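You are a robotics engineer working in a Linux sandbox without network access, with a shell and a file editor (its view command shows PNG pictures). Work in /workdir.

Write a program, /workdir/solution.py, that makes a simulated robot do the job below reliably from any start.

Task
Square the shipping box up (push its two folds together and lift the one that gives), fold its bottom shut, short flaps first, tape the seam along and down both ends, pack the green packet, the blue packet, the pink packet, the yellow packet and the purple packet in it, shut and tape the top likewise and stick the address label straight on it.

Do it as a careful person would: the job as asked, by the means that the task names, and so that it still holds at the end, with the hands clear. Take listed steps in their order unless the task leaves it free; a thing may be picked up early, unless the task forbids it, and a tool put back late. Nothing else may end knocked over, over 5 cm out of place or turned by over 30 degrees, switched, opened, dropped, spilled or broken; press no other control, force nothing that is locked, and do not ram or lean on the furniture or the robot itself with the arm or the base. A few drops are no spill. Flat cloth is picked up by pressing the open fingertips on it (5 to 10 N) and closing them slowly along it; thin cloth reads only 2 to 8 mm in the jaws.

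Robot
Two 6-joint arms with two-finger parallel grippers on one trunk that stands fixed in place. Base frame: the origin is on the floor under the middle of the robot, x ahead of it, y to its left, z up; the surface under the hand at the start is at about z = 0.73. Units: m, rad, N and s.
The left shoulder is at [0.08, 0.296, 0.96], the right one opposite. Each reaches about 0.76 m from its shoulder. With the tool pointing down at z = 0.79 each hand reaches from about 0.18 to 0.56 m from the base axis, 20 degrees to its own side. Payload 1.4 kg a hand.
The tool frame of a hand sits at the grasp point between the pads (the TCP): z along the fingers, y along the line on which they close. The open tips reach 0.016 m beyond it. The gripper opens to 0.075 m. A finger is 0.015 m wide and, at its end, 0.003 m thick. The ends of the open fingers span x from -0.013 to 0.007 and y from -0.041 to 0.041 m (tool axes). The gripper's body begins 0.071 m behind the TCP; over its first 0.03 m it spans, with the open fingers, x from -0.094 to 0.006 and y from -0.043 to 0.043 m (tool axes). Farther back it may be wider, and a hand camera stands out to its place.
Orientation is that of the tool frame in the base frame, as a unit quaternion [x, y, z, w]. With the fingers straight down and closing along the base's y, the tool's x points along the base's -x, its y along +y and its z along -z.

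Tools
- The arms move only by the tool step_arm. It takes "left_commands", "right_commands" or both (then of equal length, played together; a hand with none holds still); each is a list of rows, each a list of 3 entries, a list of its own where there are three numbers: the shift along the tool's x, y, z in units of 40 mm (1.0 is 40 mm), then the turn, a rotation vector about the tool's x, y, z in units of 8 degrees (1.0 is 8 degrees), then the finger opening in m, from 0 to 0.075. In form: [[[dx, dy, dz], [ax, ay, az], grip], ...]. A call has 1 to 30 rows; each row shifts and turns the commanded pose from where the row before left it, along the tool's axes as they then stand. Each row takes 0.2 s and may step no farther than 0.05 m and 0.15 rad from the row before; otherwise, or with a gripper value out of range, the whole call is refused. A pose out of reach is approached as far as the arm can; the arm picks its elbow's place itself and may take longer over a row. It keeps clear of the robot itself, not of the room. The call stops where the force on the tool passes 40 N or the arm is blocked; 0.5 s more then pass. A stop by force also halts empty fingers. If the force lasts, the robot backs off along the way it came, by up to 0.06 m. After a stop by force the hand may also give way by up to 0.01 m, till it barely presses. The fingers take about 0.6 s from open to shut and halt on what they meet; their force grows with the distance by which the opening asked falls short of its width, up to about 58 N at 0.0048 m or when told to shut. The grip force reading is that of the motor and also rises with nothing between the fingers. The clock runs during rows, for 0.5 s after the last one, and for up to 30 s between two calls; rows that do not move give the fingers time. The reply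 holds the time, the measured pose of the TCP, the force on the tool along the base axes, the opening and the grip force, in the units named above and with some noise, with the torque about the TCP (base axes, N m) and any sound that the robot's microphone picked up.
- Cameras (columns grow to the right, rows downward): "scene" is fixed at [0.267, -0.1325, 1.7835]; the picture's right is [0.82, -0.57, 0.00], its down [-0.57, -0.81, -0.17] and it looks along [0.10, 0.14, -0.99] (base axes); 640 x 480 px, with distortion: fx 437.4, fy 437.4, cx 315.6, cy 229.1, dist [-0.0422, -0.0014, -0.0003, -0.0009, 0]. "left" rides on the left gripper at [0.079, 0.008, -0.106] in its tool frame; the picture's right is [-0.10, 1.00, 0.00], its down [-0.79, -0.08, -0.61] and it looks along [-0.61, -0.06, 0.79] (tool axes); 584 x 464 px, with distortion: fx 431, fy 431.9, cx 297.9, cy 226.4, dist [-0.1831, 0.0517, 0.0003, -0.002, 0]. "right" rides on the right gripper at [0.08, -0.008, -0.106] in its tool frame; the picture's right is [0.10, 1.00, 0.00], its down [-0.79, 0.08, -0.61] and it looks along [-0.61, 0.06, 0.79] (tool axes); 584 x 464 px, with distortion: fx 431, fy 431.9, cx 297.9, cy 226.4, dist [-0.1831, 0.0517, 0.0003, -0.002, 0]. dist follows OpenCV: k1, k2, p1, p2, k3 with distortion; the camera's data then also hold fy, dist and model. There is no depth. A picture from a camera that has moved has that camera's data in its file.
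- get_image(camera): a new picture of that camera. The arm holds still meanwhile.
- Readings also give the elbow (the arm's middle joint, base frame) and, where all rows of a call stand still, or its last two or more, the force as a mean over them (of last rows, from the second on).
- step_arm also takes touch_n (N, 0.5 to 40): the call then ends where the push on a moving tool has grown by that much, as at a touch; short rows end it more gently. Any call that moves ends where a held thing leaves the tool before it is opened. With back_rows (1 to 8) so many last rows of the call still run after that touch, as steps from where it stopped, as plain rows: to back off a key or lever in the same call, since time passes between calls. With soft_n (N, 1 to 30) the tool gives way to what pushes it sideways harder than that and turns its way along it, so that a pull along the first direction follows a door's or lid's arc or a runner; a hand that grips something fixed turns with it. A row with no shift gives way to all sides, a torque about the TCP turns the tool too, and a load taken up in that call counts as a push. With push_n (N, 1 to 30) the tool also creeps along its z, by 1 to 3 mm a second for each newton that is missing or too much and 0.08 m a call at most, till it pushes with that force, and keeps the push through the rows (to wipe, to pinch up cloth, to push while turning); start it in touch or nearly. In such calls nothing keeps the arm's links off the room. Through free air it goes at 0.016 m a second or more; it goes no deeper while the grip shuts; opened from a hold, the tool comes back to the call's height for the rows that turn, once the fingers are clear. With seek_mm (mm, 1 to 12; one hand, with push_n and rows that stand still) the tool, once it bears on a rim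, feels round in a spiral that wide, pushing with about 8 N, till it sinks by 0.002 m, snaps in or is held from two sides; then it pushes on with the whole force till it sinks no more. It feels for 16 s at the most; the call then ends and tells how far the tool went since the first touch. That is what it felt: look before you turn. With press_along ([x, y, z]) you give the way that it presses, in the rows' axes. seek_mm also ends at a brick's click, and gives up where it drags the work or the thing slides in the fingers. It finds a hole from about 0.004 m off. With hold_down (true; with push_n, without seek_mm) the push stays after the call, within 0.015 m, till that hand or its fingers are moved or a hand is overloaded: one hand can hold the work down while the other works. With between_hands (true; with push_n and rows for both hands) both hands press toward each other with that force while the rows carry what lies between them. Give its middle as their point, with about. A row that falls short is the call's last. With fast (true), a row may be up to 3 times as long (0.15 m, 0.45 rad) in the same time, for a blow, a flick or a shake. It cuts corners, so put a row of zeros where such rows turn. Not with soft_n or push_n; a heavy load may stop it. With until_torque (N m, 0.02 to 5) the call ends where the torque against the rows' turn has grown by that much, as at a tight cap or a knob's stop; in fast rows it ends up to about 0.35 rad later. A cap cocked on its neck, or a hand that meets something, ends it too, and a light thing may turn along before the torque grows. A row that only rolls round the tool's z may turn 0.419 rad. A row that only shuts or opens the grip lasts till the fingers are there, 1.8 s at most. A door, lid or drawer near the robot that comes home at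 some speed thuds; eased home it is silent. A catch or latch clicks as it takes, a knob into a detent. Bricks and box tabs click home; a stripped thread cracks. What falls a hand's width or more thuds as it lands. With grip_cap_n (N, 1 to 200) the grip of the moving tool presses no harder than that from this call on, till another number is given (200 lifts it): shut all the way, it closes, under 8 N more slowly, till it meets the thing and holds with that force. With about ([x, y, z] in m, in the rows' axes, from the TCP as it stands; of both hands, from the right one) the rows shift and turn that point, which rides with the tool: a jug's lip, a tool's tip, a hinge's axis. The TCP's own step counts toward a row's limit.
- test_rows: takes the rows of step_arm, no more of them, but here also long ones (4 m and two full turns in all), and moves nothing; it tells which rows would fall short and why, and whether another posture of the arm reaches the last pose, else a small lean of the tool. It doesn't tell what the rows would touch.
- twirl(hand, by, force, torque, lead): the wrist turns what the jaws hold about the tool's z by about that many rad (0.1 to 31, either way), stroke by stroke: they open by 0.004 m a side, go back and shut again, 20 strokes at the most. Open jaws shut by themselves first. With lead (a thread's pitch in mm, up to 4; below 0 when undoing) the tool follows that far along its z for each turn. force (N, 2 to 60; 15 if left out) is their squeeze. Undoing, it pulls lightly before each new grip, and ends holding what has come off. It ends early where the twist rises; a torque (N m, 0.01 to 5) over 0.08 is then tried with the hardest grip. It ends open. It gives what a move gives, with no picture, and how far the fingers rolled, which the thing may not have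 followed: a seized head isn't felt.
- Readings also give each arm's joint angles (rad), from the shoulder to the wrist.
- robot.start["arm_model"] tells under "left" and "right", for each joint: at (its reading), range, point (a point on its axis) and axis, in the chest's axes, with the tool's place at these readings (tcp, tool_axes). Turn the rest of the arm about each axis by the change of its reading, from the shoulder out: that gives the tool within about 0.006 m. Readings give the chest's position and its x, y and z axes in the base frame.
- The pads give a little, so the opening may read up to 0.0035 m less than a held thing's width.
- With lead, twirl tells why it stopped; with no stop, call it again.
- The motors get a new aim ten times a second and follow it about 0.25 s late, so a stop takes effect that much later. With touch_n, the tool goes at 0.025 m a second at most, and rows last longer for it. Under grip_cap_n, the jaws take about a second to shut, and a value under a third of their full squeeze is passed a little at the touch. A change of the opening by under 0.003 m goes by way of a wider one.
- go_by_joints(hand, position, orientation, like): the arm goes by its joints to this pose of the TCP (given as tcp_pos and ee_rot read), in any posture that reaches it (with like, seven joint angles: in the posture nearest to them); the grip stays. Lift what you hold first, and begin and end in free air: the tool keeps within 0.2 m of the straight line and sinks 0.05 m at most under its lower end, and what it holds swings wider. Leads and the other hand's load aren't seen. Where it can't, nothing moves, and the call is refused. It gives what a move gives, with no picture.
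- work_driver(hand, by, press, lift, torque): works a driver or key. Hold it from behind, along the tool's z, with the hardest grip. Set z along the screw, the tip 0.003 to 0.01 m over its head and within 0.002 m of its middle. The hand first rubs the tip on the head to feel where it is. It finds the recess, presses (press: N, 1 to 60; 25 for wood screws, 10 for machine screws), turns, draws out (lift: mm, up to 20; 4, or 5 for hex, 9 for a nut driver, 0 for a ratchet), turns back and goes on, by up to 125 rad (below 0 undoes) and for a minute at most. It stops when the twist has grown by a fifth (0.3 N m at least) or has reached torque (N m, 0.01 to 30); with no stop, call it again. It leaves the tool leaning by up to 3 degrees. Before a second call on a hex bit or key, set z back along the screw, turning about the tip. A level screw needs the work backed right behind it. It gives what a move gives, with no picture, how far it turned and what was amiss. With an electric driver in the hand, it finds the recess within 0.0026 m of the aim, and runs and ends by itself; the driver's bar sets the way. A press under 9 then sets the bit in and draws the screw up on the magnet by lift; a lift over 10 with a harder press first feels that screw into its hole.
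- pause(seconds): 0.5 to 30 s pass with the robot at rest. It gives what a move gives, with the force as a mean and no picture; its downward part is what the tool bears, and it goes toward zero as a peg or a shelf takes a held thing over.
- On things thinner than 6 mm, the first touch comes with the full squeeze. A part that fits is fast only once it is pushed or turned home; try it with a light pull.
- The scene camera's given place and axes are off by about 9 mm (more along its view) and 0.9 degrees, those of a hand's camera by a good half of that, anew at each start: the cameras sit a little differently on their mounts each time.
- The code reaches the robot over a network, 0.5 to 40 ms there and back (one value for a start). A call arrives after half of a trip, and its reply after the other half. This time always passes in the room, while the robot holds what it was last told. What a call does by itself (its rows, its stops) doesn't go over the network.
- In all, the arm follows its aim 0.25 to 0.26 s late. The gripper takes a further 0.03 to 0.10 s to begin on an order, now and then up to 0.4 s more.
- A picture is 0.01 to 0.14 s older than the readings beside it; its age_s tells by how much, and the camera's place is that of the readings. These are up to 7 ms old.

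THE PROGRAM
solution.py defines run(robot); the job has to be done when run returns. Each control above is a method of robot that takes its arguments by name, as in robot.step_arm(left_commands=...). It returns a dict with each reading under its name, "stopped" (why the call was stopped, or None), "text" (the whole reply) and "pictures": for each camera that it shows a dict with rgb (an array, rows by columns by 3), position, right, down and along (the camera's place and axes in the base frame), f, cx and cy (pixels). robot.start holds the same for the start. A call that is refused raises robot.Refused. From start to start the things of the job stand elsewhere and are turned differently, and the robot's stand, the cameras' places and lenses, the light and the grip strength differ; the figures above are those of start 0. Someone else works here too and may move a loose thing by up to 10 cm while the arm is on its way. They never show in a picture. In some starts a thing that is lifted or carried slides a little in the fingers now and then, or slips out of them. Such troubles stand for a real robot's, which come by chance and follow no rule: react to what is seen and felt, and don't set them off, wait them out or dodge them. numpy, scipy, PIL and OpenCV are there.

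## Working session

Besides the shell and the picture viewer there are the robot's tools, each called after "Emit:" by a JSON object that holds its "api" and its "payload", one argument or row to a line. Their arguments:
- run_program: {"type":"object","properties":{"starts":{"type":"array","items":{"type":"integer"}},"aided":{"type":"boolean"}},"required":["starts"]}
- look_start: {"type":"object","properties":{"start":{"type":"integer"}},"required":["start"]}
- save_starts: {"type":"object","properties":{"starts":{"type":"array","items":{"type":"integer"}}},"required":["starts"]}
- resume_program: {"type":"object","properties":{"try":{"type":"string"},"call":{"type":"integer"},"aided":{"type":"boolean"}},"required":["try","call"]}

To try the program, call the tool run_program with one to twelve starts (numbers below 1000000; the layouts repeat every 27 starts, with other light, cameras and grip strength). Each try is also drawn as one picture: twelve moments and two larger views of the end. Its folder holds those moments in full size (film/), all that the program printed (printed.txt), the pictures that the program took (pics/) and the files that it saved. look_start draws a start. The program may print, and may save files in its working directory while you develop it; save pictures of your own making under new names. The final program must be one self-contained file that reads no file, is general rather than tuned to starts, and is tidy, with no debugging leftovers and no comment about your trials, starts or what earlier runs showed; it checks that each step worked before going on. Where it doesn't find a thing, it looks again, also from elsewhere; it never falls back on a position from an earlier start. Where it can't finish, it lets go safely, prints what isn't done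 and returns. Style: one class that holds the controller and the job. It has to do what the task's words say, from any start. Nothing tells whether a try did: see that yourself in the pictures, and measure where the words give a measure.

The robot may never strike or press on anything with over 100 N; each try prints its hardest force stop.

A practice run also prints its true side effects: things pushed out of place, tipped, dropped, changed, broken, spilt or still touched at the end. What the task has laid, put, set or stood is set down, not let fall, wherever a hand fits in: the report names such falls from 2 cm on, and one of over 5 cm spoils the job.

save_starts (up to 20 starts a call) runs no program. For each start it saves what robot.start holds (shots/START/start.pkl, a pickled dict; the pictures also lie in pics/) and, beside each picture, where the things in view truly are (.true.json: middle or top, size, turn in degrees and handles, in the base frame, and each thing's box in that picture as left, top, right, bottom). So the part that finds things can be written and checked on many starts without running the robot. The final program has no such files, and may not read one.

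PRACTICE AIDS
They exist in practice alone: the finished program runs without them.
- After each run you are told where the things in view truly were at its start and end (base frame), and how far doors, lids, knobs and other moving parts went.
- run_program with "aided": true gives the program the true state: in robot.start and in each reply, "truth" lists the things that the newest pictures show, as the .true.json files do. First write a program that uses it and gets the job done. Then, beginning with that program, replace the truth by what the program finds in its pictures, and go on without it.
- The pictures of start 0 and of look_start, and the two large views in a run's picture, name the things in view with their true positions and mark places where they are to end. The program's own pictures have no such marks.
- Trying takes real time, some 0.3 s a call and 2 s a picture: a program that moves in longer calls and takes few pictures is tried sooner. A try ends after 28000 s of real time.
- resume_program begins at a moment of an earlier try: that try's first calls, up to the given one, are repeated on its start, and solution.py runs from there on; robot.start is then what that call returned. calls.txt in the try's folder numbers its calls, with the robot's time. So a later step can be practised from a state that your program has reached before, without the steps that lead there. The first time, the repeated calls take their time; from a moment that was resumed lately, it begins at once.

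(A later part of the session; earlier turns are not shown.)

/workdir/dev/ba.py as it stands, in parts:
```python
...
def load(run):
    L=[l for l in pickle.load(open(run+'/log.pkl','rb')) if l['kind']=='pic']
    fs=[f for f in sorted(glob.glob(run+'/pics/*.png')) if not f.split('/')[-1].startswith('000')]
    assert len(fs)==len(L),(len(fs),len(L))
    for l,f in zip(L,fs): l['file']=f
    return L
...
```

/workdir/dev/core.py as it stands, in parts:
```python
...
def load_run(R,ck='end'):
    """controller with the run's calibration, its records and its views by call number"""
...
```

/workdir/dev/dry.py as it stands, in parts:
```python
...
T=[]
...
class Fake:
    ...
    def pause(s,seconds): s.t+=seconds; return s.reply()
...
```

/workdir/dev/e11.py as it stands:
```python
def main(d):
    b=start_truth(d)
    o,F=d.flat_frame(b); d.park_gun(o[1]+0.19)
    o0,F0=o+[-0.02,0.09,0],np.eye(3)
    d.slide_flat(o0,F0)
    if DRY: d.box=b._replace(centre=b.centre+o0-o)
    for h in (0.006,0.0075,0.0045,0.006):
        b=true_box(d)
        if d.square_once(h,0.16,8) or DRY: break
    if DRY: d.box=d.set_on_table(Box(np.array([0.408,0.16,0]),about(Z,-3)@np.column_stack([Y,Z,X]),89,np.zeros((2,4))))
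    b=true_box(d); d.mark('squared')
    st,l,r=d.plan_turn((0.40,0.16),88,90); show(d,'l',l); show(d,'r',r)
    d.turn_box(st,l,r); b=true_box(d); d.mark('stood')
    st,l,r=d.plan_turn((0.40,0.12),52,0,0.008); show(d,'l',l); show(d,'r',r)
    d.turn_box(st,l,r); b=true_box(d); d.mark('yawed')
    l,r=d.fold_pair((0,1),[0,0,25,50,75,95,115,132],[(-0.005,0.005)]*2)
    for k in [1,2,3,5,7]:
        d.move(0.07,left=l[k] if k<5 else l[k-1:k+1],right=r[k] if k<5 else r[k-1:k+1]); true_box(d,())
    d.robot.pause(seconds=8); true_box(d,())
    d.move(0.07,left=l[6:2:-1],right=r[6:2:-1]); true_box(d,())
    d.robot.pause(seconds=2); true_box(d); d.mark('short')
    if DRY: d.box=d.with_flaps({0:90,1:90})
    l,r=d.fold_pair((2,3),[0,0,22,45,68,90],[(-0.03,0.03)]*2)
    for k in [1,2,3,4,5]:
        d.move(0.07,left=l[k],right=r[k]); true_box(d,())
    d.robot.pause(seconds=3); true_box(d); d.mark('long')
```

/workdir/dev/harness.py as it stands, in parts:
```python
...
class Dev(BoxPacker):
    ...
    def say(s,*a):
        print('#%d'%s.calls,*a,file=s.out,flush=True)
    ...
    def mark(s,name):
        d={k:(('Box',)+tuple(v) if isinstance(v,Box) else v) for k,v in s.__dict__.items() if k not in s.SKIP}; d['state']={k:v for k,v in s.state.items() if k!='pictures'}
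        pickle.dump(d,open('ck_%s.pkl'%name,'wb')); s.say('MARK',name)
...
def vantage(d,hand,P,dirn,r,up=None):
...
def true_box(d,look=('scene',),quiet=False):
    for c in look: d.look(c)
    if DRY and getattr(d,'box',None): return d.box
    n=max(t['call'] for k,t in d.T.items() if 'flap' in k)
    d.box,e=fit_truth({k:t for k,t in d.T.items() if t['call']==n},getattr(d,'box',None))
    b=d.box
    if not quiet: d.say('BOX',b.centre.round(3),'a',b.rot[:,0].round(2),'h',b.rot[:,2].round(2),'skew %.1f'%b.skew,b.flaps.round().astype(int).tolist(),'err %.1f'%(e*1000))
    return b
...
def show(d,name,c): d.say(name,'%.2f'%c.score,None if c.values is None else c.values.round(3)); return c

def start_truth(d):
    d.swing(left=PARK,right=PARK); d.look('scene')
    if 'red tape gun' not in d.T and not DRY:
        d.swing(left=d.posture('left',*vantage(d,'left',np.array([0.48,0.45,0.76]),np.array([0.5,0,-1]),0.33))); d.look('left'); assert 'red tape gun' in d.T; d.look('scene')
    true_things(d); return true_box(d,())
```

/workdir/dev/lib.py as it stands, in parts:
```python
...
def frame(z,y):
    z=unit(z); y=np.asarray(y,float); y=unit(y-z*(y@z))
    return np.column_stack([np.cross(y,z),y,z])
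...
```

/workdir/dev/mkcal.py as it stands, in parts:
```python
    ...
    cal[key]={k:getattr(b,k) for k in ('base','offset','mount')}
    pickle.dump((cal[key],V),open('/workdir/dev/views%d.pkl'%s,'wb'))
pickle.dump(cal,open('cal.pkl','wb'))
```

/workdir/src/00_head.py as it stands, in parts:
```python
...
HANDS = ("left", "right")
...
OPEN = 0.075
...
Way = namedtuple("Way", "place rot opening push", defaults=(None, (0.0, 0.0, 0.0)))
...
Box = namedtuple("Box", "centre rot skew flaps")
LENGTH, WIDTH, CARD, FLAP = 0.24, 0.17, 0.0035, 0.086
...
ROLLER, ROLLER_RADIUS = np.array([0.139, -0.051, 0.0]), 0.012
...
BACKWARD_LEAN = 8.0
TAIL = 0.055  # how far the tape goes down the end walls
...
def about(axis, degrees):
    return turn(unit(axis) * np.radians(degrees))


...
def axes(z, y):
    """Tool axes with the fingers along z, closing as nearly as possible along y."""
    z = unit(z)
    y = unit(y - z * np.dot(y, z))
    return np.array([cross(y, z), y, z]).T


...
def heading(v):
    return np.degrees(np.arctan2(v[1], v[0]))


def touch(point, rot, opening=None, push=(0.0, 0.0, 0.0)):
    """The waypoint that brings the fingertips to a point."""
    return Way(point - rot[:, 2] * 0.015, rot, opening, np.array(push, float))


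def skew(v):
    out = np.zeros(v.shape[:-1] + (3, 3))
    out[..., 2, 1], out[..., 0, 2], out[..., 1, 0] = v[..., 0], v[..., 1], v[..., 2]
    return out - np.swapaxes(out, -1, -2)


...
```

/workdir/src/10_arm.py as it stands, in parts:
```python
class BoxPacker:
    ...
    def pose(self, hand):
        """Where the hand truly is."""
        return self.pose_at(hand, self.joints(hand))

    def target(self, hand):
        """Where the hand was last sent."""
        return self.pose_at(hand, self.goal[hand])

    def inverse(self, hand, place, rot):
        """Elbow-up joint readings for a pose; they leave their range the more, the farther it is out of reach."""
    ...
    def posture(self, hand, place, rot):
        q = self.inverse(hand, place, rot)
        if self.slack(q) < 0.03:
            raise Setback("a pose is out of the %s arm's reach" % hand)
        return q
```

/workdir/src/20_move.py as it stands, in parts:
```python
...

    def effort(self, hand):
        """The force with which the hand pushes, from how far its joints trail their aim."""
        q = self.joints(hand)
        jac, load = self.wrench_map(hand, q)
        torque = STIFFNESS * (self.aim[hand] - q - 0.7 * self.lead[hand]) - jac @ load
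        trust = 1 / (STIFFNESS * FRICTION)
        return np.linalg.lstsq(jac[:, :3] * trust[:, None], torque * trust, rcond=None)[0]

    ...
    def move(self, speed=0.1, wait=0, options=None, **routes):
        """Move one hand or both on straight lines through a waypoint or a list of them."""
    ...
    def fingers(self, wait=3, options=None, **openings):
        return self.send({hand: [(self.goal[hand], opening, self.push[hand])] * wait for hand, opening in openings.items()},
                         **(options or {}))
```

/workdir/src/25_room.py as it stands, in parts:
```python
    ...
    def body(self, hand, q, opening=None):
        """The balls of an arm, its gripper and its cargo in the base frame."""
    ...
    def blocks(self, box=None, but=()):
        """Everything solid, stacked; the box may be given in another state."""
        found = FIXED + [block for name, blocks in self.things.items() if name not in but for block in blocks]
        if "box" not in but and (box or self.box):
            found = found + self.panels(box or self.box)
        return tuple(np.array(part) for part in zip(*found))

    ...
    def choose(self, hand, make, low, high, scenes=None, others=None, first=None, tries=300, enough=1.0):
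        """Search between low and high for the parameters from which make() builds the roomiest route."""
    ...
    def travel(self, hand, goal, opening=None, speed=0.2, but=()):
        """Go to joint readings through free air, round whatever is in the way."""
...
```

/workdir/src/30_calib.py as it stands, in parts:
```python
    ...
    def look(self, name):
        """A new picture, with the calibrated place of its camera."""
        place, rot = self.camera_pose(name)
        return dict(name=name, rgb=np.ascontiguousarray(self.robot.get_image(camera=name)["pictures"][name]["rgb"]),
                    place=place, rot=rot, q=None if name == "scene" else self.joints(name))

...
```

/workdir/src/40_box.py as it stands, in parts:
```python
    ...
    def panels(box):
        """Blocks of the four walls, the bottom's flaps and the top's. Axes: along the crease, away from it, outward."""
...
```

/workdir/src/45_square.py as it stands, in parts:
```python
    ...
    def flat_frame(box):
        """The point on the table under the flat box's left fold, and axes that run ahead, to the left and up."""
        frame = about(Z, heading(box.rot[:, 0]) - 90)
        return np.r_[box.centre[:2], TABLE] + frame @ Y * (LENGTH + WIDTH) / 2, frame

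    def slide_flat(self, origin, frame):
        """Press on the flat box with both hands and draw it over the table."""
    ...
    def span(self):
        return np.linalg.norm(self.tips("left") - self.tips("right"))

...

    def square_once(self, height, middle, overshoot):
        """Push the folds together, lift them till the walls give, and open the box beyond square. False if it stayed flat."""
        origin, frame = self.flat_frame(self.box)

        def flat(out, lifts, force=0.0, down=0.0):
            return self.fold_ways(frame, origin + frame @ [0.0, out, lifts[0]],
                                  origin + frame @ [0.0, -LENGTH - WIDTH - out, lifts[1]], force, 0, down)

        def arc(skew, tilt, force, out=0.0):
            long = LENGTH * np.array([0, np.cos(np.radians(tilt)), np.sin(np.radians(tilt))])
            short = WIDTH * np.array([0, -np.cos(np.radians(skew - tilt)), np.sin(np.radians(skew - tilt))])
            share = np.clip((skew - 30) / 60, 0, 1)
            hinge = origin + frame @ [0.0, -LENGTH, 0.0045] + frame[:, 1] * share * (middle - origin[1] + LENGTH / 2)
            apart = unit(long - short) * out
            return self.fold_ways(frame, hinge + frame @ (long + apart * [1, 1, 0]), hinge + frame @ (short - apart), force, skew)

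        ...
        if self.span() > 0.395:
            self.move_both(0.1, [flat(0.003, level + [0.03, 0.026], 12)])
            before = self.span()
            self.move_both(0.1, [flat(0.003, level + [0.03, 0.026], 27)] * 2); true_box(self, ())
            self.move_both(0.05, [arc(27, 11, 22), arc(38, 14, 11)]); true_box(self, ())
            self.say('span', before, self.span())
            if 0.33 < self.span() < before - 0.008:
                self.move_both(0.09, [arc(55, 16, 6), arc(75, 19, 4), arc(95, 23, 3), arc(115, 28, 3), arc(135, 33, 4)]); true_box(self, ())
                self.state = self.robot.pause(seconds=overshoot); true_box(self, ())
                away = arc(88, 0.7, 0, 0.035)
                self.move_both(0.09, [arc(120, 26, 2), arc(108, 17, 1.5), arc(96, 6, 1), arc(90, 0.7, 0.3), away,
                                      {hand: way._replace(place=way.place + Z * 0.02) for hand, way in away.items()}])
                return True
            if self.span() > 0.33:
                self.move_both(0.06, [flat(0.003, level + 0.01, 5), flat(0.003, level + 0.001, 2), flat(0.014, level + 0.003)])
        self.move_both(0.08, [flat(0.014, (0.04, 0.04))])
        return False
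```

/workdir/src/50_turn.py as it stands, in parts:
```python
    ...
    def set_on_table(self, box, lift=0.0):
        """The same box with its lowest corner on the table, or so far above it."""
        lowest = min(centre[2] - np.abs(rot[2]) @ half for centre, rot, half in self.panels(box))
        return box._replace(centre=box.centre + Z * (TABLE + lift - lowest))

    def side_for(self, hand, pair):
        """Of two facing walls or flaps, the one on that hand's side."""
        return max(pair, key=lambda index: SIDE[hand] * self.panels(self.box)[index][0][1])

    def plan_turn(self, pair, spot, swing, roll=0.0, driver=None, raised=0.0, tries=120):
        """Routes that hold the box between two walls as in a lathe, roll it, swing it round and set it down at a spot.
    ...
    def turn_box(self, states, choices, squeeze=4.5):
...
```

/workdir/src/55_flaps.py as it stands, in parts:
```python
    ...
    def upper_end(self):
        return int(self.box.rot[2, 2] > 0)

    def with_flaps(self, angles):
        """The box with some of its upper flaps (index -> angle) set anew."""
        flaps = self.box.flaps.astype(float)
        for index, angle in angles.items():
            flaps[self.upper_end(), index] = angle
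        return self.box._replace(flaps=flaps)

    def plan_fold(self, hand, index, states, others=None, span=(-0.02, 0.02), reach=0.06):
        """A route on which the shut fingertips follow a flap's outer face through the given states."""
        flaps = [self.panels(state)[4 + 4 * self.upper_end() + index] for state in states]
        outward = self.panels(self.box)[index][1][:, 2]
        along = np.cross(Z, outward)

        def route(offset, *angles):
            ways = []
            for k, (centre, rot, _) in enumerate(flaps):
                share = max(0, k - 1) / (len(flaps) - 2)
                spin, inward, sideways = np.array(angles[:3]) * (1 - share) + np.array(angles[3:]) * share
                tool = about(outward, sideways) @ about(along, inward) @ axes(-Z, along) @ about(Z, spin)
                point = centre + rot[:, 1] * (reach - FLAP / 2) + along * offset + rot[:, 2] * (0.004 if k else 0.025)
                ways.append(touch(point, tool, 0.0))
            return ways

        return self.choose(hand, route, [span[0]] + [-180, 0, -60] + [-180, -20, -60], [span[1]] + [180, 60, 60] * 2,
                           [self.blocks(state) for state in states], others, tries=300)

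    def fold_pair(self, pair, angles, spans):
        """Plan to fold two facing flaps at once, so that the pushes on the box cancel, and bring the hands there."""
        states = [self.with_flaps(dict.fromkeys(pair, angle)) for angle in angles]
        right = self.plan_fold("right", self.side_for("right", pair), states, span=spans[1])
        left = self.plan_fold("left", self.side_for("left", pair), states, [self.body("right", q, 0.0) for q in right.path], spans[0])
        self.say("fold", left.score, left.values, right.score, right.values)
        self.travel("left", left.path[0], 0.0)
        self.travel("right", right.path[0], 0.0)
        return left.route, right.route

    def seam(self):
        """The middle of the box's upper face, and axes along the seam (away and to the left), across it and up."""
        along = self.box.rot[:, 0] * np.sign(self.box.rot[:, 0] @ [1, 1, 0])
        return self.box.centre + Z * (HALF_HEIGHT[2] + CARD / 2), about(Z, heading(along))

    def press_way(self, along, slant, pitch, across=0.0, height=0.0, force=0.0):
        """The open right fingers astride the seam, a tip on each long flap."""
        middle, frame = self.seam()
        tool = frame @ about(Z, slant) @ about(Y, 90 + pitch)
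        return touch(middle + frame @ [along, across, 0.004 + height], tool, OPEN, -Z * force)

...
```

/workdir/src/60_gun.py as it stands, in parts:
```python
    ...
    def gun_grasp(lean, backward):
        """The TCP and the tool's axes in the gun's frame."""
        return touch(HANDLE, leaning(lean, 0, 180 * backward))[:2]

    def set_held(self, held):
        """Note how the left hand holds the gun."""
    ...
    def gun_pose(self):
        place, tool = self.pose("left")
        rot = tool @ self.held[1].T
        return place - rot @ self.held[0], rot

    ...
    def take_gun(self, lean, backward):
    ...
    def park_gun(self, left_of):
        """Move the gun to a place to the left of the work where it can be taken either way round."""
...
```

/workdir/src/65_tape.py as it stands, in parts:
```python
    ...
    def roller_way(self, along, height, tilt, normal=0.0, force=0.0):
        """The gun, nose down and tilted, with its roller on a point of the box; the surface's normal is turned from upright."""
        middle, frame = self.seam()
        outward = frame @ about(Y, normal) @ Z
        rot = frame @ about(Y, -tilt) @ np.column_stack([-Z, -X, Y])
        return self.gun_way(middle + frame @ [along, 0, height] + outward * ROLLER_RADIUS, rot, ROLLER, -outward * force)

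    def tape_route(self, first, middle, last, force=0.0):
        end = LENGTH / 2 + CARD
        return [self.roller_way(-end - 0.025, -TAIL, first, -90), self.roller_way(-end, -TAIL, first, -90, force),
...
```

```bash
cd /workdir; cat > /tmp/t4.py <<'E'
import sys,time; sys.path.insert(0,'/workdir/dev')
from core import *
b,rec,V=load_run('runs/034_start9','squared'); lying=Box(*b.box[1:])
f=lambda c:'%5.2f'%(c.score)
def rep(*a,**k):
    st,c=b.plan_turn(*a,**k); return st,'L%s R%s'%(f(c['left']),f(c['right']))
for phi,pair in ((25,(2,3)),(10,(2,3)),(65,(0,1)),(90,(0,1))):
 for spot in ((0.40,0.07),(0.40,0.14),(0.45,0.10),(0.38,0.2)):
  o=''
  for roll in (90,-90):
    start=b.set_on_table(Box(np.r_[spot,0],about(Z,phi)@about(X,180),90,np.array([[90.]*4,[0]*4])))
    for drv in HANDS:
      b.box=start
      st,s1=rep(pair,spot,0,roll,drv); b.box=st[-1]; st,s2=rep(pair,spot,0,roll,drv,0.015)
      o+=' | %d %s %s, %s'%(roll,drv[0],s1,s2)
  print(phi,spot,o,flush=True)
E
python3 /tmp/t4.py
```

```text
25 (0.4, 0.07)  | 90 l L 1.08 R 1.23, L-0.59 R 1.09 | 90 r L 1.50 R-1.11, L 1.29 R-0.10 | -90 l L-1.06 R 1.50, L-2.66 R 1.11 | -90 r L 1.50 R 0.32, L 1.50 R-1.79
25 (0.4, 0.14)  | 90 l L 1.23 R 1.50, L 1.06 R 1.02 | 90 r L 1.50 R 1.50, L 1.50 R 1.03 | -90 l L 1.21 R 1.50, L 1.14 R 1.50 | -90 r L 1.50 R 0.32, L 1.50 R-1.15
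25 (0.45, 0.1)  | 90 l L 1.09 R 1.24, L 1.07 R-0.08 | 90 r L 1.50 R 0.92, L 1.10 R-1.22 | -90 l L 1.39 R 1.20, L 1.04 R 1.28 | -90 r L 1.50 R 0.10, L 1.40 R-1.94
25 (0.38, 0.2)  | 90 l L 1.08 R 1.50, L 1.07 R 1.50 | 90 r L 1.50 R 1.05, L 1.50 R 1.42 | -90 l L 1.40 R 1.50, L 0.78 R 1.50 | -90 r L 1.50 R 1.10, L 1.50 R 0.43
10 (0.4, 0.07)  | 90 l L 1.30 R 1.08, L 1.10 R 1.10 | 90 r L 1.50 R 1.02, L 1.50 R-0.37 | -90 l L 1.28 R 1.08, L 1.28 R 1.36 | -90 r L 1.50 R 0.11, L 1.50 R 0.21
10 (0.4, 0.14)  | 90 l L 1.50 R 1.09, L 1.21 R 1.17 | 90 r L 1.50 R 1.23, L 1.50 R 1.01 | -90 l L 1.17 R 1.09, L 1.15 R 1.50 | -90 r L 1.50 R 1.23, L 1.50 R 0.22
10 (0.45, 0.1)  | 90 l L 1.50 R 1.15, L 1.43 R 1.07 | 90 r L 1.50 R 1.04, L 1.50 R 0.45 | -90 l L 1.50 R 1.15, L 1.10 R 1.08 | -90 r L 1.50 R 0.94, L 1.50 R-1.43
10 (0.38, 0.2)  | 90 l L 1.16 R 1.50, L 1.20 R 1.50 | 90 r L 1.50 R 1.50, L 1.06 R 1.21 | -90 l L 1.20 R 1.02, L 0.81 R 1.50 | -90 r L 1.50 R 1.23, L 1.40 R 1.32
65 (0.4, 0.07)  | 90 l L 0.73 R 1.50, L 0.97 R 1.07 | 90 r L 1.43 R-2.52, L 1.10 R-0.13 | -90 l L-0.45 R 1.50, L-2.98 R-0.13 | -90 r L 1.50 R-0.13, L 1.04 R-3.56
65 (0.4, 0.14)  | 90 l L-0.20 R 1.50, L-6.37 R 1.11 | 90 r L 1.50 R-0.20, L 1.17 R-0.16 | -90 l L-1.35 R 1.50, L-0.71 R-0.12 | -90 r L 1.21 R 1.39, L 1.01 R-0.47
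65 (0.45, 0.1)  | 90 l L-3.84 R 1.50, L-2.01 R 1.50 | 90 r L 1.14 R 1.15, L 1.50 R-0.15 | -90 l L-3.01 R 1.50, L-3.10 R-0.11 | -90 r L 1.06 R 1.16, L 1.45 R-0.62
65 (0.38, 0.2)  | 90 l L-1.71 R 1.50, L-1.67 R-0.10 | 90 r L 1.02 R 1.29, L 1.07 R 0.18 | -90 l L-2.98 R 1.49, L-2.15 R-0.14 | -90 r L 1.50 R 1.11, L 1.50 R-0.08
90 (0.4, 0.07)  | 90 l L 1.50 R 1.50, L 1.32 R 1.20 | 90 r L 1.10 R 0.41, L 1.50 R-0.60 | -90 l L 1.07 R 1.08, L 1.05 R 1.35 | -90 r L 1.10 R 1.11, L 1.10 R-0.69
90 (0.4, 0.14)  | 90 l L 1.50 R 1.50, L 1.15 R 1.01 | 90 r L 1.24 R 1.03, L 1.50 R 0.56 | -90 l L 1.12 R 1.50, L 1.44 R 1.50 | -90 r L 1.50 R 0.73, L 1.50 R 0.41
90 (0.45, 0.1)  | 90 l L 1.50 R 1.50, L 1.50 R 1.44 | 90 r L 1.29 R 0.73, L 1.50 R-0.28 | -90 l L 1.45 R 1.04, L 1.07 R 1.35 | -90 r L 1.18 R-0.42, L 1.18 R-0.68
90 (0.38, 0.2)  | 90 l L 1.44 R 1.25, L 1.24 R 1.50 | 90 r L 1.21 R 1.05, L 1.05 R 1.42 | -90 l L 1.11 R 1.18, L 1.03 R 1.50 | -90 r L 1.50 R 1.10, L 1.50 R 0.94
```

```bash
cd /workdir; cat >> src/50_turn.py <<'E'

    def steer_box(self, spot, swing):
        """Pinch an upright long flap and slide the box to a spot, swinging it round."""
        box = self.box
        states = [box._replace(centre=box.centre + np.r_[spot - box.centre[:2], 0] * share, rot=about(Z, swing * share) @ box.rot)
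                  for share in np.r_[0, np.linspace(0, 1, 5), 1]]

        def route(index, spin, along, lean):
            ways = []
            for state, depth in zip(states, [-0.025] + [0.02] * 5 + [-0.025]):
                centre, rot, _ = self.panels(state)[4 + 4 * self.upper_end() + index]
                tool = axes(-rot[:, 1], rot[:, 2] * spin) @ about(Y, lean)
                ways.append(touch(centre + rot @ [along, FLAP / 2 - depth, 0], tool, 0.04))
            return ways

        scenes = [self.blocks(state) for state in states]
        hand, choice = max(((hand, self.choose(hand, partial(route, index, spin), [-0.08, -60], [0.08, 60], scenes, tries=50))
                            for hand in HANDS for index in (2, 3) for spin in (1, -1)), key=lambda found: found[1].score)
        self.say("steer", hand, choice.score, choice.values)
        self.travel(hand, choice.path[0], 0.04)
        self.move(0.07, **{hand: choice.route[1]})
        self.fingers(4, **{hand: 0.0})
        self.move(0.1, wait=1, **{hand: [way._replace(opening=0.0) for way in choice.route[2:-1]]})
        self.fingers(3, **{hand: 0.04})
        self.move(0.1, **{hand: choice.route[-1]})
        self.box = states[-1]
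E
python3 - <<'E'
s=open('/workdir/src/45_square.py').read()
s=s.replace("def square_once(self, height, middle, overshoot):","def square_once(self, height, spot):")
s=s.replace("hinge = origin + frame @ [0.0, -LENGTH, 0.0045] + frame[:, 1] * share * (middle - origin[1] + LENGTH / 2)",
"hinge = origin + frame @ [0.0, -LENGTH, 0.0045] + share * np.r_[spot - (origin - frame[:, 1] * LENGTH / 2)[:2], 0]")
s=s.replace("seconds=overshoot","seconds=8")
open('/workdir/src/45_square.py','w').write(s)
s=open('/workdir/src/55_flaps.py').read()
i=s.index("    def fold_pair"); j=s.index("    def seam")
s=s[:i]+'''    def fold_short(self):
        """Fold both short flaps at once, so that the pushes on the box cancel, and hold them overbent till they stay."""
        states = [self.with_flaps({0: angle, 1: angle}) for angle in (0, 0, 25, 50, 75, 95, 115, 132)]
        right = self.plan_fold("right", self.side_for("right", (0, 1)), states)
        left = self.plan_fold("left", self.side_for("left", (0, 1)), states, [self.body("right", q, 0.0) for q in right.path])
        self.say("short", left.score, left.values, right.score, right.values)
        self.travel("left", left.path[0], 0.0)
        self.travel("right", right.path[0], 0.0)
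        for part in (slice(1, 4), slice(4, 6), slice(6, 8)):
            self.move(0.07, left=left.route[part], right=right.route[part]); true_box(self, ())
        self.state = self.robot.pause(seconds=8)
        self.move(0.07, left=left.route[6:2:-1], right=right.route[6:2:-1]); true_box(self, ())

    def fold_long(self, clear_of):
        """Fold both long flaps and leave the right hand holding them shut, clear of the given balls."""
        angles = [0, 0, 25, 50, 70, 90]
        states = [self.with_flaps({2: angle, 3: angle}) for angle in angles]
        right = self.choose("right", partial(self.press_route, angles[:4]), [0.0, 20, 42], [0.08, 55, 80],
                            [self.blocks(state) for state in states], [None] * 5 + [clear_of], enough=1.2)
        left = self.plan_fold("left", self.side_for("left", (2, 3)), states, [self.body("right", q, OPEN) for q in right.path], 0.09)
        self.say("long", left.score, left.values, right.score, right.values)
        self.travel("left", left.path[0], 0.0)
        self.travel("right", right.path[0], OPEN)
        for part in (slice(1, 4), slice(4, 5), slice(5, 6)):
            self.move(0.06, left=left.route[part], right=right.route[part]); true_box(self, ())
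        self.move(0.06, left=left.route[-1]._replace(place=left.route[-1].place + Z * 0.03))

'''+s[j:]
s=s.replace("span=(-0.02, 0.02)","span=0.01").replace("[span[0]] +","[-span] +").replace("[span[1]] +","[span] +").replace("tries=300","tries=600")
open('/workdir/src/55_flaps.py','w').write(s)
E
cat > dev/e13.py <<'E'
def main(d):
    b=start_truth(d)
    o,F=d.flat_frame(b); d.park_gun(o[1]+0.19)
    o0,F0=o+[-0.03,0.11,0],np.eye(3)
    d.slide_flat(o0,F0)
    if DRY: d.box=b._replace(centre=b.centre+o0-o)
    for h in (0.006,0.0075,0.0045,0.006):
        b=true_box(d)
        if d.square_once(h,np.array([0.38,0.18])) or DRY: break
    if DRY: d.box=d.set_on_table(Box(np.array([0.38,0.18,0]),about(Z,-1)@np.column_stack([Y,Z,X]),91,np.zeros((2,4))))
    b=true_box(d); d.mark('squared')
    st,c=d.plan_turn((0,1),(0.38,0.18),0,90,'right'); show(d,'l',c['left']); show(d,'r',c['right'])
    d.turn_box(st,c); b=true_box(d); d.mark('stood')
    d.steer_box(np.array([0.39,0.06]),25-heading(b.rot[:,0])); b=true_box(d); d.mark('yawed')
    d.fold_short(); true_box(d); d.mark('short')
    if DRY: d.box=d.with_flaps({0:90,1:90})
    d.set_held(d.gun_grasp(BACKWARD_LEAN,True))
    clear=np.vstack([d.body('left',d.inverse('left',*w[:2]),0.022) for w in d.tape_route(0,-25,-45)[:5]])
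    d.load['left'],d.cargo['left']=None,np.zeros((0,5))
    d.fold_long(clear); true_box(d); d.mark('long')
    if DRY: d.box=d.with_flaps({2:90,3:90})
    d.take_gun(BACKWARD_LEAN,True)
    r=d.tape_route(0,-25,-45,4)
    d.travel('left',d.posture('left',*r[0][:2]),speed=0.15); true_box(d,('scene','left','right')); d.mark('gun')
E
python3 dev/mk.py dev/e13.py cal; time python3 dev/dry.py 9; grep -v '|[lr]' /tmp/dry/log.txt | cut -c1-200
```

```text
dry: 146 s, 68 calls
#2 BOX [0.415 0.1   0.737] a [-0.  1. -0.] h [1. 0. 0.] skew 2.0 [[0, 0, 0, 0], [0, 0, 0, 0]] err 0.6
#2 park 1.5 [ 20.     0.02   0.   -30.  ]
#23 level [0.002 0.008] [np.float64(0.0020069937638872437), np.float64(0.007969252115760384)] 0.416006291383651
#27 span 0.4159688296248706 0.3882987576823802
#29 57.4  
#31 MARK squared
#31 l 1.21 [ -47.611   23.502   44.748 -130.      25.829   32.022]
#31 r 1.01 [-180.      24.782   15.981   12.1  ]
#37 MARK stood
#37 steer right 1.5 [ -0.0217 -40.4683]
#44 MARK yawed
#44 short 0.5336209160649105 [  0.0002  69.7194  22.9562 -57.2841 159.312   22.9359  -8.3938] 1.2639693386032802 [  0.0009 130.0391  52.065  -25.2328 166.1873  20.427   -1.1568]
#50 107.9  
#52 MARK short
#52 long 1.3427299355522673 [  0.0292  90.6177  53.6145 -56.3111  62.6892  56.09   -18.4678] 1.36441068788689 [ 0.0707 54.2844 47.6855]
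#59 MARK long
#68 MARK gun
#68 MARK end
real	0m17.016s
user	0m17.032s
sys	0m0.110s
```

```bash
cd /workdir; cat >> dev/e13.py <<'E'
    tape1(d)
def where(d):
    c,G=d.gun_pose(); m,F=d.seam(); true_box(d,()); d.say('roller',(F.T@(c+G@ROLLER-m)*1000).round(1),'force',(F.T@d.effort('left')).round(1))
def tape1(d):
    r=d.tape_route(0,-25,-45,4); z=d.tape_route(0,-25,-45,0)
    d.move(0.025,left=[z[1],r[1]],wait=2); where(d); d.look('left')
    d.move(0.04,left=r[2]); where(d); d.look('left')
    d.move(0.03,left=r[3:5]); where(d); d.look('left'); d.look('scene')
    p,R=d.target('right'); d.move(0.06,right=Way(p+Z*0.02-R[:,2]*0.04,R))
    m,F=d.seam()
    v=vantage(d,'right',m-F[:,0]*0.06,F@np.array([0.45,1,-0.6]),0.3); d.travel('right',d.posture('right',*v)); d.look('right'); where(d)
    d.move(0.05,left=d.roller_way(0,0,-15,0,4)); where(d); d.look('right'); d.look('scene')
    d.move(0.05,left=r[5:7]); where(d); d.look('right'); d.look('scene'); d.mark('far')
    others=np.vstack([d.body('left',d.inverse('left',*w[:2])) for w in r[6:]])
    c=show(d,'hold',d.choose('right',lambda *a:[d.press_way(*a,0,0.03),d.press_way(*a,force=5)],[-0.08,20,42],[-0.02,55,80],others=[others]*2))
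    d.travel('right',c.path[0]); d.move(0.03,right=c.route[1])
    d.move(0.03,left=r[7:9]); where(d)
    d.move(0.03,left=r[9]); where(d); d.look('scene'); d.look('left'); d.mark('down')
    for a in (-35,-25,-15):
        d.move(0.03,left=d.roller_way(LENGTH/2+CARD,-TAIL,a,90,2)); where(d); d.look('left')
    d.move(0.03,left=d.roller_way(LENGTH/2+CARD+0.04,-TAIL,-15,90,0)); where(d); d.look('left'); d.look('scene')
E
python3 dev/mk.py dev/e13.py cal; time python3 dev/dry.py 9; grep -v '|[lr]' /tmp/dry/log.txt | cut -c1-200 | tail -18
```

```text
dry: 181 s, 99 calls
#59 MARK long
#68 MARK gun
#69 roller [-135.6    0.   -55.1] force [ 5.6 -3.1 -0.4]
#71 roller [-135.6    0.    -4.1] force [5.6 0.1 0.4]
#73 roller [-98.7   0.   11.9] force [-0.3  0.5 -4. ]
#78 roller [-98.7   0.   11.9] force [-0.3  0.5 -4. ]
#79 roller [-0.1  0.1 12. ] force [ 0.1  0.1 -3.6]
#82 roller [119.4   0.1  12. ] force [ 1.5 -0.8 -2.5]
#84 MARK far
#84 hold 1.50 [-0.05 37.5  61.  ]
#87 roller [135.4   0.   -4. ] force [-6.2  1.8 -2.2]
#88 roller [135.4   0.1 -55. ] force [-6.2  1.8 -2.1]
#90 MARK down
#91 roller [135.4   0.  -55. ] force [-3.1  0.7 -1.3]
#93 roller [135.4   0.  -55. ] force [-3.2  0.9 -1.4]
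#95 roller [135.4   0.  -55. ] force [-3.2  1.  -1.4]
#97 roller [175.3   0.  -55. ] force [-0.1  0.4 -0.1]
#99 MARK end
real	0m18.853s
user	0m18.784s
sys	0m0.125s
```

```bash
cd /workdir; python3 - <<'E'
s=open('/workdir/src/20_move.py').read()
s=s.replace('''    def effort(self, hand):
        """The force with which the hand pushes, from how far its joints trail their aim."""''','''    def effort(self, hand, arm=np.zeros(3)):
        """The force with which the hand pushes, so far from the TCP, from how far its joints trail their aim."""''')
s=s.replace("np.linalg.lstsq(jac[:, :3] * trust[:, None]","np.linalg.lstsq((jac[:, :3] + jac[:, 3:] @ skew(arm)) * trust[:, None]")
open('/workdir/src/20_move.py','w').write(s)
s=open('/workdir/dev/e13.py').read()
s=s.replace("d.effort('left')","d.effort('left',c+G@ROLLER-d.pose('left')[0])")
open('/workdir/dev/e13.py','w').write(s)
E
python3 dev/mk.py dev/e13.py cal
```

```text
(no output)
```

Emit:
{"api": "run_program", "payload": {
  "starts": [9],
  "aided": true
}}

```text
start 9: the program ran to its end; ended at 145 s after 57 calls; force stops 0; side effects: parcel back bottom is still touched; parcel front bottom is still touched; picture: runs/035_start9/film.png
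truly, at the start (base frame, m): shipping box middle [0.415, 0.185, 0.732], turned -90.0 degrees; green packet middle [0.61, 0.27, 0.746], turned -87.0 degrees; shipping box inside top [0.37, 0.185, 0.818], turned -90.0 degrees; blue packet middle [0.61, 0.15, 0.745], turned -92.0 degrees; pink packet middle [0.654, 0.033, 0.742], turned -7.0 degrees; yellow packet middle [0.651, -0.132, 0.744], turned -78.0 degrees; purple packet middle [0.391, -0.2, 0.742], turned 75.0 degrees; address label middle [0.48, -0.2, 0.805], turned -90.0 degrees; shipping box back bottom flap middle [0.321, 0.015, 0.742], turned to 0.0 degrees (shut 90.0, open 0.0); shipping box back wall middle [0.415, 0.015, 0.742], turned to 178.0 degrees (shut 90.0, open 0.0); shipping box left bottom flap middle [0.325, 0.22, 0.739], turned to 0.0 degrees (shut 90.0, open 0.0); shipping box back top flap middle [0.509, 0.015, 0.742], turned to 0.0 degrees (shut 90.0, open 0.0); label feeder middle [0.506, -0.2, 0.767], turned -90.0 degrees; shipping box front bottom flap middle [0.321, 0.185, 0.732], turned to 0.0 degrees (shut 90.0, open 0.0); shipping box left wall middle [0.415, 0.22, 0.739], turned to 2.0 degrees (shut 90.0, open 0.0); shipping box left top flap middle [0.505, 0.22, 0.739], turned to 0.0 degrees (shut 90.0, open 0.0)
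truly, at the end (base frame, m): shipping box middle [0.417, 0.258, 0.866], turned -54.0 degrees; green packet middle [0.61, 0.27, 0.746], turned -87.0 degrees; shipping box inside top [0.487, 0.31, 0.911], turned -54.0 degrees; blue packet middle [0.677, 0.159, 0.745], turned -96.0 degrees; pink packet middle [0.654, 0.033, 0.742], turned -7.0 degrees; yellow packet middle [0.651, -0.132, 0.744], turned -78.0 degrees; purple packet middle [0.391, -0.2, 0.742], turned 75.0 degrees; address label middle [0.48, -0.2, 0.805], turned -90.0 degrees; shipping box back bottom flap middle [0.554, 0.156, 0.96], turned to 2.4 degrees (shut 90.0, open 0.0); shipping box right bottom flap middle [0.556, 0.109, 0.956], turned to -1.4 degrees (shut 90.0, open 0.0); shipping box back wall middle [0.556, 0.158, 0.866], turned to 163.6 degrees (shut 90.0, open 0.0); shipping box right wall middle [0.556, 0.11, 0.866], turned to 16.4 degrees (shut 90.0, open 0.0); shipping box front bottom flap middle [0.419, 0.26, 0.96], turned to 2.7 degrees (shut 90.0, open 0.0); shipping box right top flap middle [0.556, 0.11, 0.777], turned to 0.1 degrees (shut 90.0, open 0.0); shipping box back top flap middle [0.556, 0.158, 0.773], turned to -0.6 degrees (shut 90.0, open 0.0); shipping box left bottom flap middle [0.418, 0.307, 0.956], turned to -1.6 degrees (shut 90.0, open 0.0)
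truly, parts that move: shipping box back bottom flap turns from 90 (shut) to 0 (open) degrees: 0 at the start, -1.5 to 2.4 on the way, 2.4 at the end; shipping box back wall turns from 90 (shut) to 0 (open) degrees: 178 at the start, 45 to 178 on the way, 163.6 at the end; shipping box left bottom flap turns from 90 (shut) to 0 (open) degrees: 0 at the start, -1.6 to 1.5 on the way, -1.6 at the end; shipping box back top flap turns from 90 (shut) to 0 (open) degrees: 0 at the start, -0.6 to 1.7 on the way, -0.6 at the end; shipping box front bottom flap turns from 90 (shut) to 0 (open) degrees: 0 at the start, -1.5 to 3.1 on the way, 2.7 at the end; shipping box left wall turns from 90 (shut) to 0 (open) degrees: 2 at the start, 2 to 135 on the way, 55.7 at the end; shipping box left top flap turns from 90 (shut) to 0 (open) degrees: 0 at the start, -0.4 to 0 on the way, -0.3 at the end; shipping box front top flap turns from 90 (shut) to 0 (open) degrees: 0 at the start, 0 to 0.9 on the way, 0.9 at the end
Traceback (most recent call last):
  File "solution.py", line 1093, in run
    try: main(d)
         ~~~~^^^
  File "solution.py", line 1186, in main
    d.fold_long(clear); true_box(d); d.mark('long')
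    ~~~~~~~~~~~^^^^^^^
  File "solution.py", line 908, in fold_long
    self.move(0.06, left=left.route[-1]._replace(place=left.route[-1].place + Z * 0.03))
    ~~~~~~~~~^^^^^^^^^^^^^^^^^^^^^^^^^^^^^^^^^^^^^^^^^^^^^^^^^^^^^^^^^^^^^^^^^^^^^^^^^^^
  File "solution.py", line 328, in move
    tracks[hand] += [(self.posture(hand, a.place + (b.place - a.place) * share, a.rot @ turn(twist * share)),
                      ~~~~~~~~~~~~^^^^^^^^^^^^^^^^^^^^^^^^^^^^^^^^^^^^^^^^^^^^^^^^^^^^^^^^^^^^^^^^^^^^^^^^^^
  File "solution.py", line 222, in posture
    raise Setback("a pose is out of the %s arm's reach" % hand)
<run_path>.Setback: a pose is out of the left arm's reach
```

```bash
cd /workdir; cut -c1-230 runs/035_start9/log.txt | sed -n '24,200p' | grep -v "^  "
```

```text
#23 42.7 |l [0.398 0.407 0.746] e[-1.4 -2.6  1.4] 0.9d F[ 0.1 -4.9 -0.9] g0.2/41 |r [ 0.398 -0.016  0.753] e[1.2 3.8 2.4] 0.5d F[ 0.4  4.9 -0.6] g0.0/43  
#23 level [0.0018 0.0087] [np.float64(0.0032782720481441263), np.float64(0.011110031227601569)] 0.40933221326849845
#24 44.0 |l [0.399 0.406 0.774] e[-0.5 -3.3 -0.7] 1.1d F[ 0.  -6.2  0.5] g0.2/42 |r [ 0.396 -0.017  0.776] e[-0.3  3.2 -1. ] 0.4d F[-0.3  5.5  1.8] g0.0/42  
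#25 45.1 |l [0.4   0.404 0.777] e[ 0.2 -5.3  1.7] 1.4d F[  0.1 -10.8   0.4] g0.2/41 |r [ 0.396 -0.015  0.777] e[-1.   4.6  0.1] 0.6d F[-0.2 10.2  1.7] g0.0/43  
#26 47.5 |l [0.399 0.398 0.782] e[ -0.5 -11.3   7.2] 2.5d F[  0.  -22.6  -0. ] g0.2/41 |r [ 0.396 -0.009  0.783] e[-0.9 11.1  5.7] 1.8d F[-0.9 22.4  3.1] g0.0/42  
#26 BOX [0.401 0.196 0.766] a [0.   0.99 0.13] h [ 1. -0.  0.] skew 18.7 [[0, 0, 0, 0], [0, 0, 0, 0]] err 0.6
#27 50.4 |l [0.38  0.381 0.806] e[-16.5  -6.1   0.2] 4.4d F[  2.7 -11.   -0.1] g0.2/41 |r [0.429 0.017 0.866] e[35.5 32.7 50.1] 13.3d F[-2.9  6.4 -4. ] g0.0/43  
#27 BOX [0.41  0.201 0.823] a [-0.15  0.96  0.24] h [0.99 0.16 0.  ] skew 59.1 [[0, 0, 0, 0], [0, 0, 0, 0]] err 0.7
#27 span 0.4057073597546028 0.3570852950276344
#28 53.9 |l [0.378 0.272 0.875] e[-0.3  0.9 -1.6] 0.3d F[ 0.  -4.4  0.8] g0.2/41 |r [0.377 0.085 0.915] e[ 1.7 -2.7  1.8] 0.2d F[ 0.7  6.1 -3.4] g0.0/42  
#28 BOX [0.381 0.177 0.882] a [-0.01  0.83  0.55] h [ 1.    0.01 -0.  ] skew 135.0 [[0, 0, 0, 0], [0, 0, 0, 0]] err 0.7
#29 62.4  
#29 BOX [0.382 0.178 0.882] a [-0.    0.83  0.55] h [1.   0.01 0.  ] skew 135.0 [[0, 0, 0, 0], [0, 0, 0, 0]] err 0.7
#30 65.9 |l [0.378 0.341 0.769] e[-0.1  0.4 -0.7] 0.1d F[-0.   0.4  0.5] g0.2/41 |r [0.375 0.018 0.957] e[-0.6 -1.   0.7] 0.3d F[-0.  -0.1  0.1] g0.0/43  
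#31 BOX [0.378 0.175 0.819] a [0. 1. 0.] h [ 1. -0.  0.] skew 91.8 [[0, 0, 0, 0], [0, 0, 0, 0]] err 0.8
#31 MARK squared
#31 l 1.33 [-130.      25.356   14.789 -102.476    7.076   47.349]
#31 r 1.01 [-157.809   15.209   -4.143    2.817]
#32 69.2 |l [0.373 0.339 0.82 ] e[ 1.1  2.3 -1.6] 0.6d F[ 0.8 -0.3  0.1] g0.2/42  
#33 77.6 |r [0.376 0.012 0.822] e[-0.6 -0.9 -2. ] 0.7d F[-0.1 -0.5  1.4] g50.4/0  
#34 79.8 |l [0.371 0.312 0.82 ] e[-1.2  0.3 -2.7] 0.4d F[-1.1 -5.7  0.9] g0.2/41 |r [0.378 0.037 0.824] e[ 2.2 -0.2  1.4] 0.2d F[ 0.8  6.6 -0.8] g50.4/0  
#35 84.7 |l [0.378 0.303 0.882] e[ -4.8 -10.1   4.6] 2.8d F[ 0.1 -1.9 -0.4] g0.2/41 |r [0.38  0.045 0.875] e[3.2 2.9 0.8] 0.7d F[-0.3  2.8  0.7] g50.4/0  
#35 BOX [0.344 0.179 0.866] a [-0.27  0.96 -0.  ] h [-0. -0. -1.] skew 68.3 [[0, 0, 0, 0], [0, 0, 0, 0]] err 0.7
#36 86.4 |l [0.383 0.34  0.877] e[0.6 1.3 0.6] 0.2d F[-0.  -0.3 -0.5] g0.2/41 |r [0.377 0.016 0.875] e[ 0.3 -0.7 -0.9] 0.4d F[-0.1  0.   0.6] g50.4/0  
#37 BOX [0.345 0.179 0.866] a [-0.27  0.96  0.  ] h [-0.  0. -1.] skew 68.4 [[0, 0, 0, 0], [0, 0, 0, 0]] err 0.7
#37 MARK stood
#37 steer right -0.10709583099588682 [  0.0433 -57.2825]
#38 94.8 |r [0.25  0.219 1.036] e[-0.   1.3 -0.1] 0.2d F[ 0.  -0.  -0.1] g39.3/0  
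#39 96.1 |r [0.253 0.224 1.024] e[ 3.1  7.  32.9] 5.0d F[-0.5  1.  -2.1] g39.3/0  
#40 97.7 |r [0.253 0.224 1.024] e[ 2.8  7.  33. ] 5.0d F[-0.5  1.1 -2.2] g0.0/41  
#41 101.6 |r [0.419 0.159 1.023] e[ 7.4 -0.3 32.1] 3.8d F[ 1.5  1.8 -3.3] g0.0/40  
#42 103.1 |r [0.419 0.159 1.021] e[ 7.  -0.2 30.4] 3.2d F[ 1.7  1.9 -2.7] g40.0/0  
#43 104.3 |r [0.417 0.155 1.033] e[ 5.  -3.7 -3.1] 0.7d F[-1.5 -0.6  0.7] g40.0/0  
#44 BOX [0.339 0.184 0.866] a [-0.21  0.98  0.  ] h [ 0.  0. -1.] skew 75.5 [[0, 0, -2, -2], [0, 0, 0, 1]] err 0.6
#44 MARK yawed
#44 short 1.020208747042038 [  0.0061  30.7168  46.4957 -52.4616 180.      28.3424   8.6995] 1.5 [   0.0061  -68.716    37.9914   22.6725 -180.       35.5102   10.0497]
#45 107.2 |l [0.3  0.34 0.98] e[-1.1  0.9 -0.1] 0.2d F[ 0.9 -0.9 -0.3] g0.2/42  
#46 111.3 |r [0.364 0.029 0.982] e[-0.1 -0.9 -1.7] 0.4d F[ 0.1  0.6 -0.5] g0.1/46  
#47 114.0 |l [0.301 0.272 0.965] e[0.9 2.4 0.2] 0.8d F[ 0.8 -2.5 -2.9] g0.2/41 |r [0.373 0.093 0.965] e[ 4.8 -5.7 -1.1] 1.4d F[-0.4  1.7 -0.9] g0.1/46  
#47 BOX [0.402 0.181 0.866] a [-0.75  0.66  0.  ] h [ 0.  0. -1.] skew 50.8 [[2, 1, 1, -1], [0, 0, 0, 1]] err 0.6
#48 116.6 |l [0.306 0.254 0.928] e[3.4 2.3 4.1] 1.1d F[ 0.4 -2.5 -6.3] g0.2/41 |r [0.375 0.115 0.933] e[ 5.5 -0.9  9.2] 1.3d F[ 0.4  2.2 -2.8] g0.1/46  
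#48 BOX [0.432 0.181 0.866] a [-0.91  0.42  0.  ] h [-0.  0. -1.] skew 45.6 [[1, 1, 1, -1], [0, 0, 0, 1]] err 0.5
#49 119.1 |l [0.316 0.264 0.891] e[7.6 1.6 1.8] 1.4d F[-1.  -0.7 -3.4] g0.2/41 |r [0.38  0.11  0.903] e[10.3  6.6 15.4] 3.4d F[-0.2  0.5 -2.8] g0.1/46  
#49 BOX [0.439 0.17  0.866] a [-0.96  0.29  0.  ] h [-0.  0. -1.] skew 23.4 [[1, 1, 0, -1], [0, 0, 1, 1]] err 0.7
#50 127.7  
#51 132.4 |l [0.299 0.27  0.964] e[-1.3  0.6 -1.1] 0.1d F[ 0.  -0.5 -0. ] g0.2/42 |r [0.365 0.095 0.961] e[-2.4 -4.1 -5.4] 1.4d F[0.3 0.4 0.3] g0.1/46  
#51 BOX [0.468 0.149 0.869] a [-0.96  0.29  0.  ] h [-0.01 -0.04 -1.  ] skew 53.3 [[1, 1, 1, -1], [0, 0, 1, 1]] err 0.7
#52 BOX [0.468 0.15  0.868] a [-0.95  0.3   0.  ] h [-0.01 -0.03 -1.  ] skew 54.0 [[1, 1, 1, -1], [0, 0, 1, 1]] err 0.7
#52 MARK short
#52 long 1.039242086197385 [ -0.062  -28.8609  42.3147 -48.194  -19.9324  33.6682 -15.0416] 1.2695415147353413 [ 0.0294 45.6637 42.4724]
#53 137.4 |l [0.599 0.224 0.985] e[-0.7  1.7  1.4] 0.3d F[-0.1 -0.7 -0. ] g0.2/41  
#54 140.0 |r [ 0.443 -0.     1.003] e[ 0.2  1.4 -1.9] 0.3d F[-0.1 -0.3  0.7] g75.2/0  
#55 142.4 |l [0.588 0.162 0.976] e[7.  7.5 6.2] 2.5d F[-1.8 -1.8 -1.6] g0.2/41 |r [0.464 0.077 0.987] e[-4.   1.4  6.9] 0.9d F[ 2.5  1.1 -1.7] g75.2/0  
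#55 BOX [0.468 0.182 0.866] a [-0.75  0.66 -0.  ] h [ 0.  0. -1.] skew 38.9 [[-1, 0, 3, 2], [0, 0, 1, 0]] err 0.7
#56 144.0 |l [0.583 0.148 0.961] e[4.7 5.6 7.1] 1.7d F[-0.7 -1.8 -1.8] g0.2/41 |r [0.483 0.13  0.967] e[-1.7  2.   6.9] 0.7d F[ 1.4  0.6 -1.1] g75.2/0  
#56 BOX [0.485 0.209 0.866] a [-0.64  0.77 -0.  ] h [-0. -0. -1.] skew 18.1 [[-1, -1, 2, 2], [0, 0, 1, 0]] err 0.6
#57 145.1 |l [0.58  0.141 0.936] e[2.  5.  1.3] 0.9d F[-0.9 -1.4 -1.6] g0.2/41 |r [0.479 0.132 0.921] e[ -7.4  -4.  -14.2] 3.1d F[ 1.1  0.6 -2. ] g75.2/0  
#57 BOX [0.487 0.208 0.866] a [-0.59  0.81 -0.  ] h [-0. -0. -1.] skew 16.4 [[-2, -1, 3, 2], [0, 0, 1, -1]] err 0.6
#57 Traceback (most recent call last):
<run_path>.Setback: a pose is out of the left arm's reach

#57 MARK end
```

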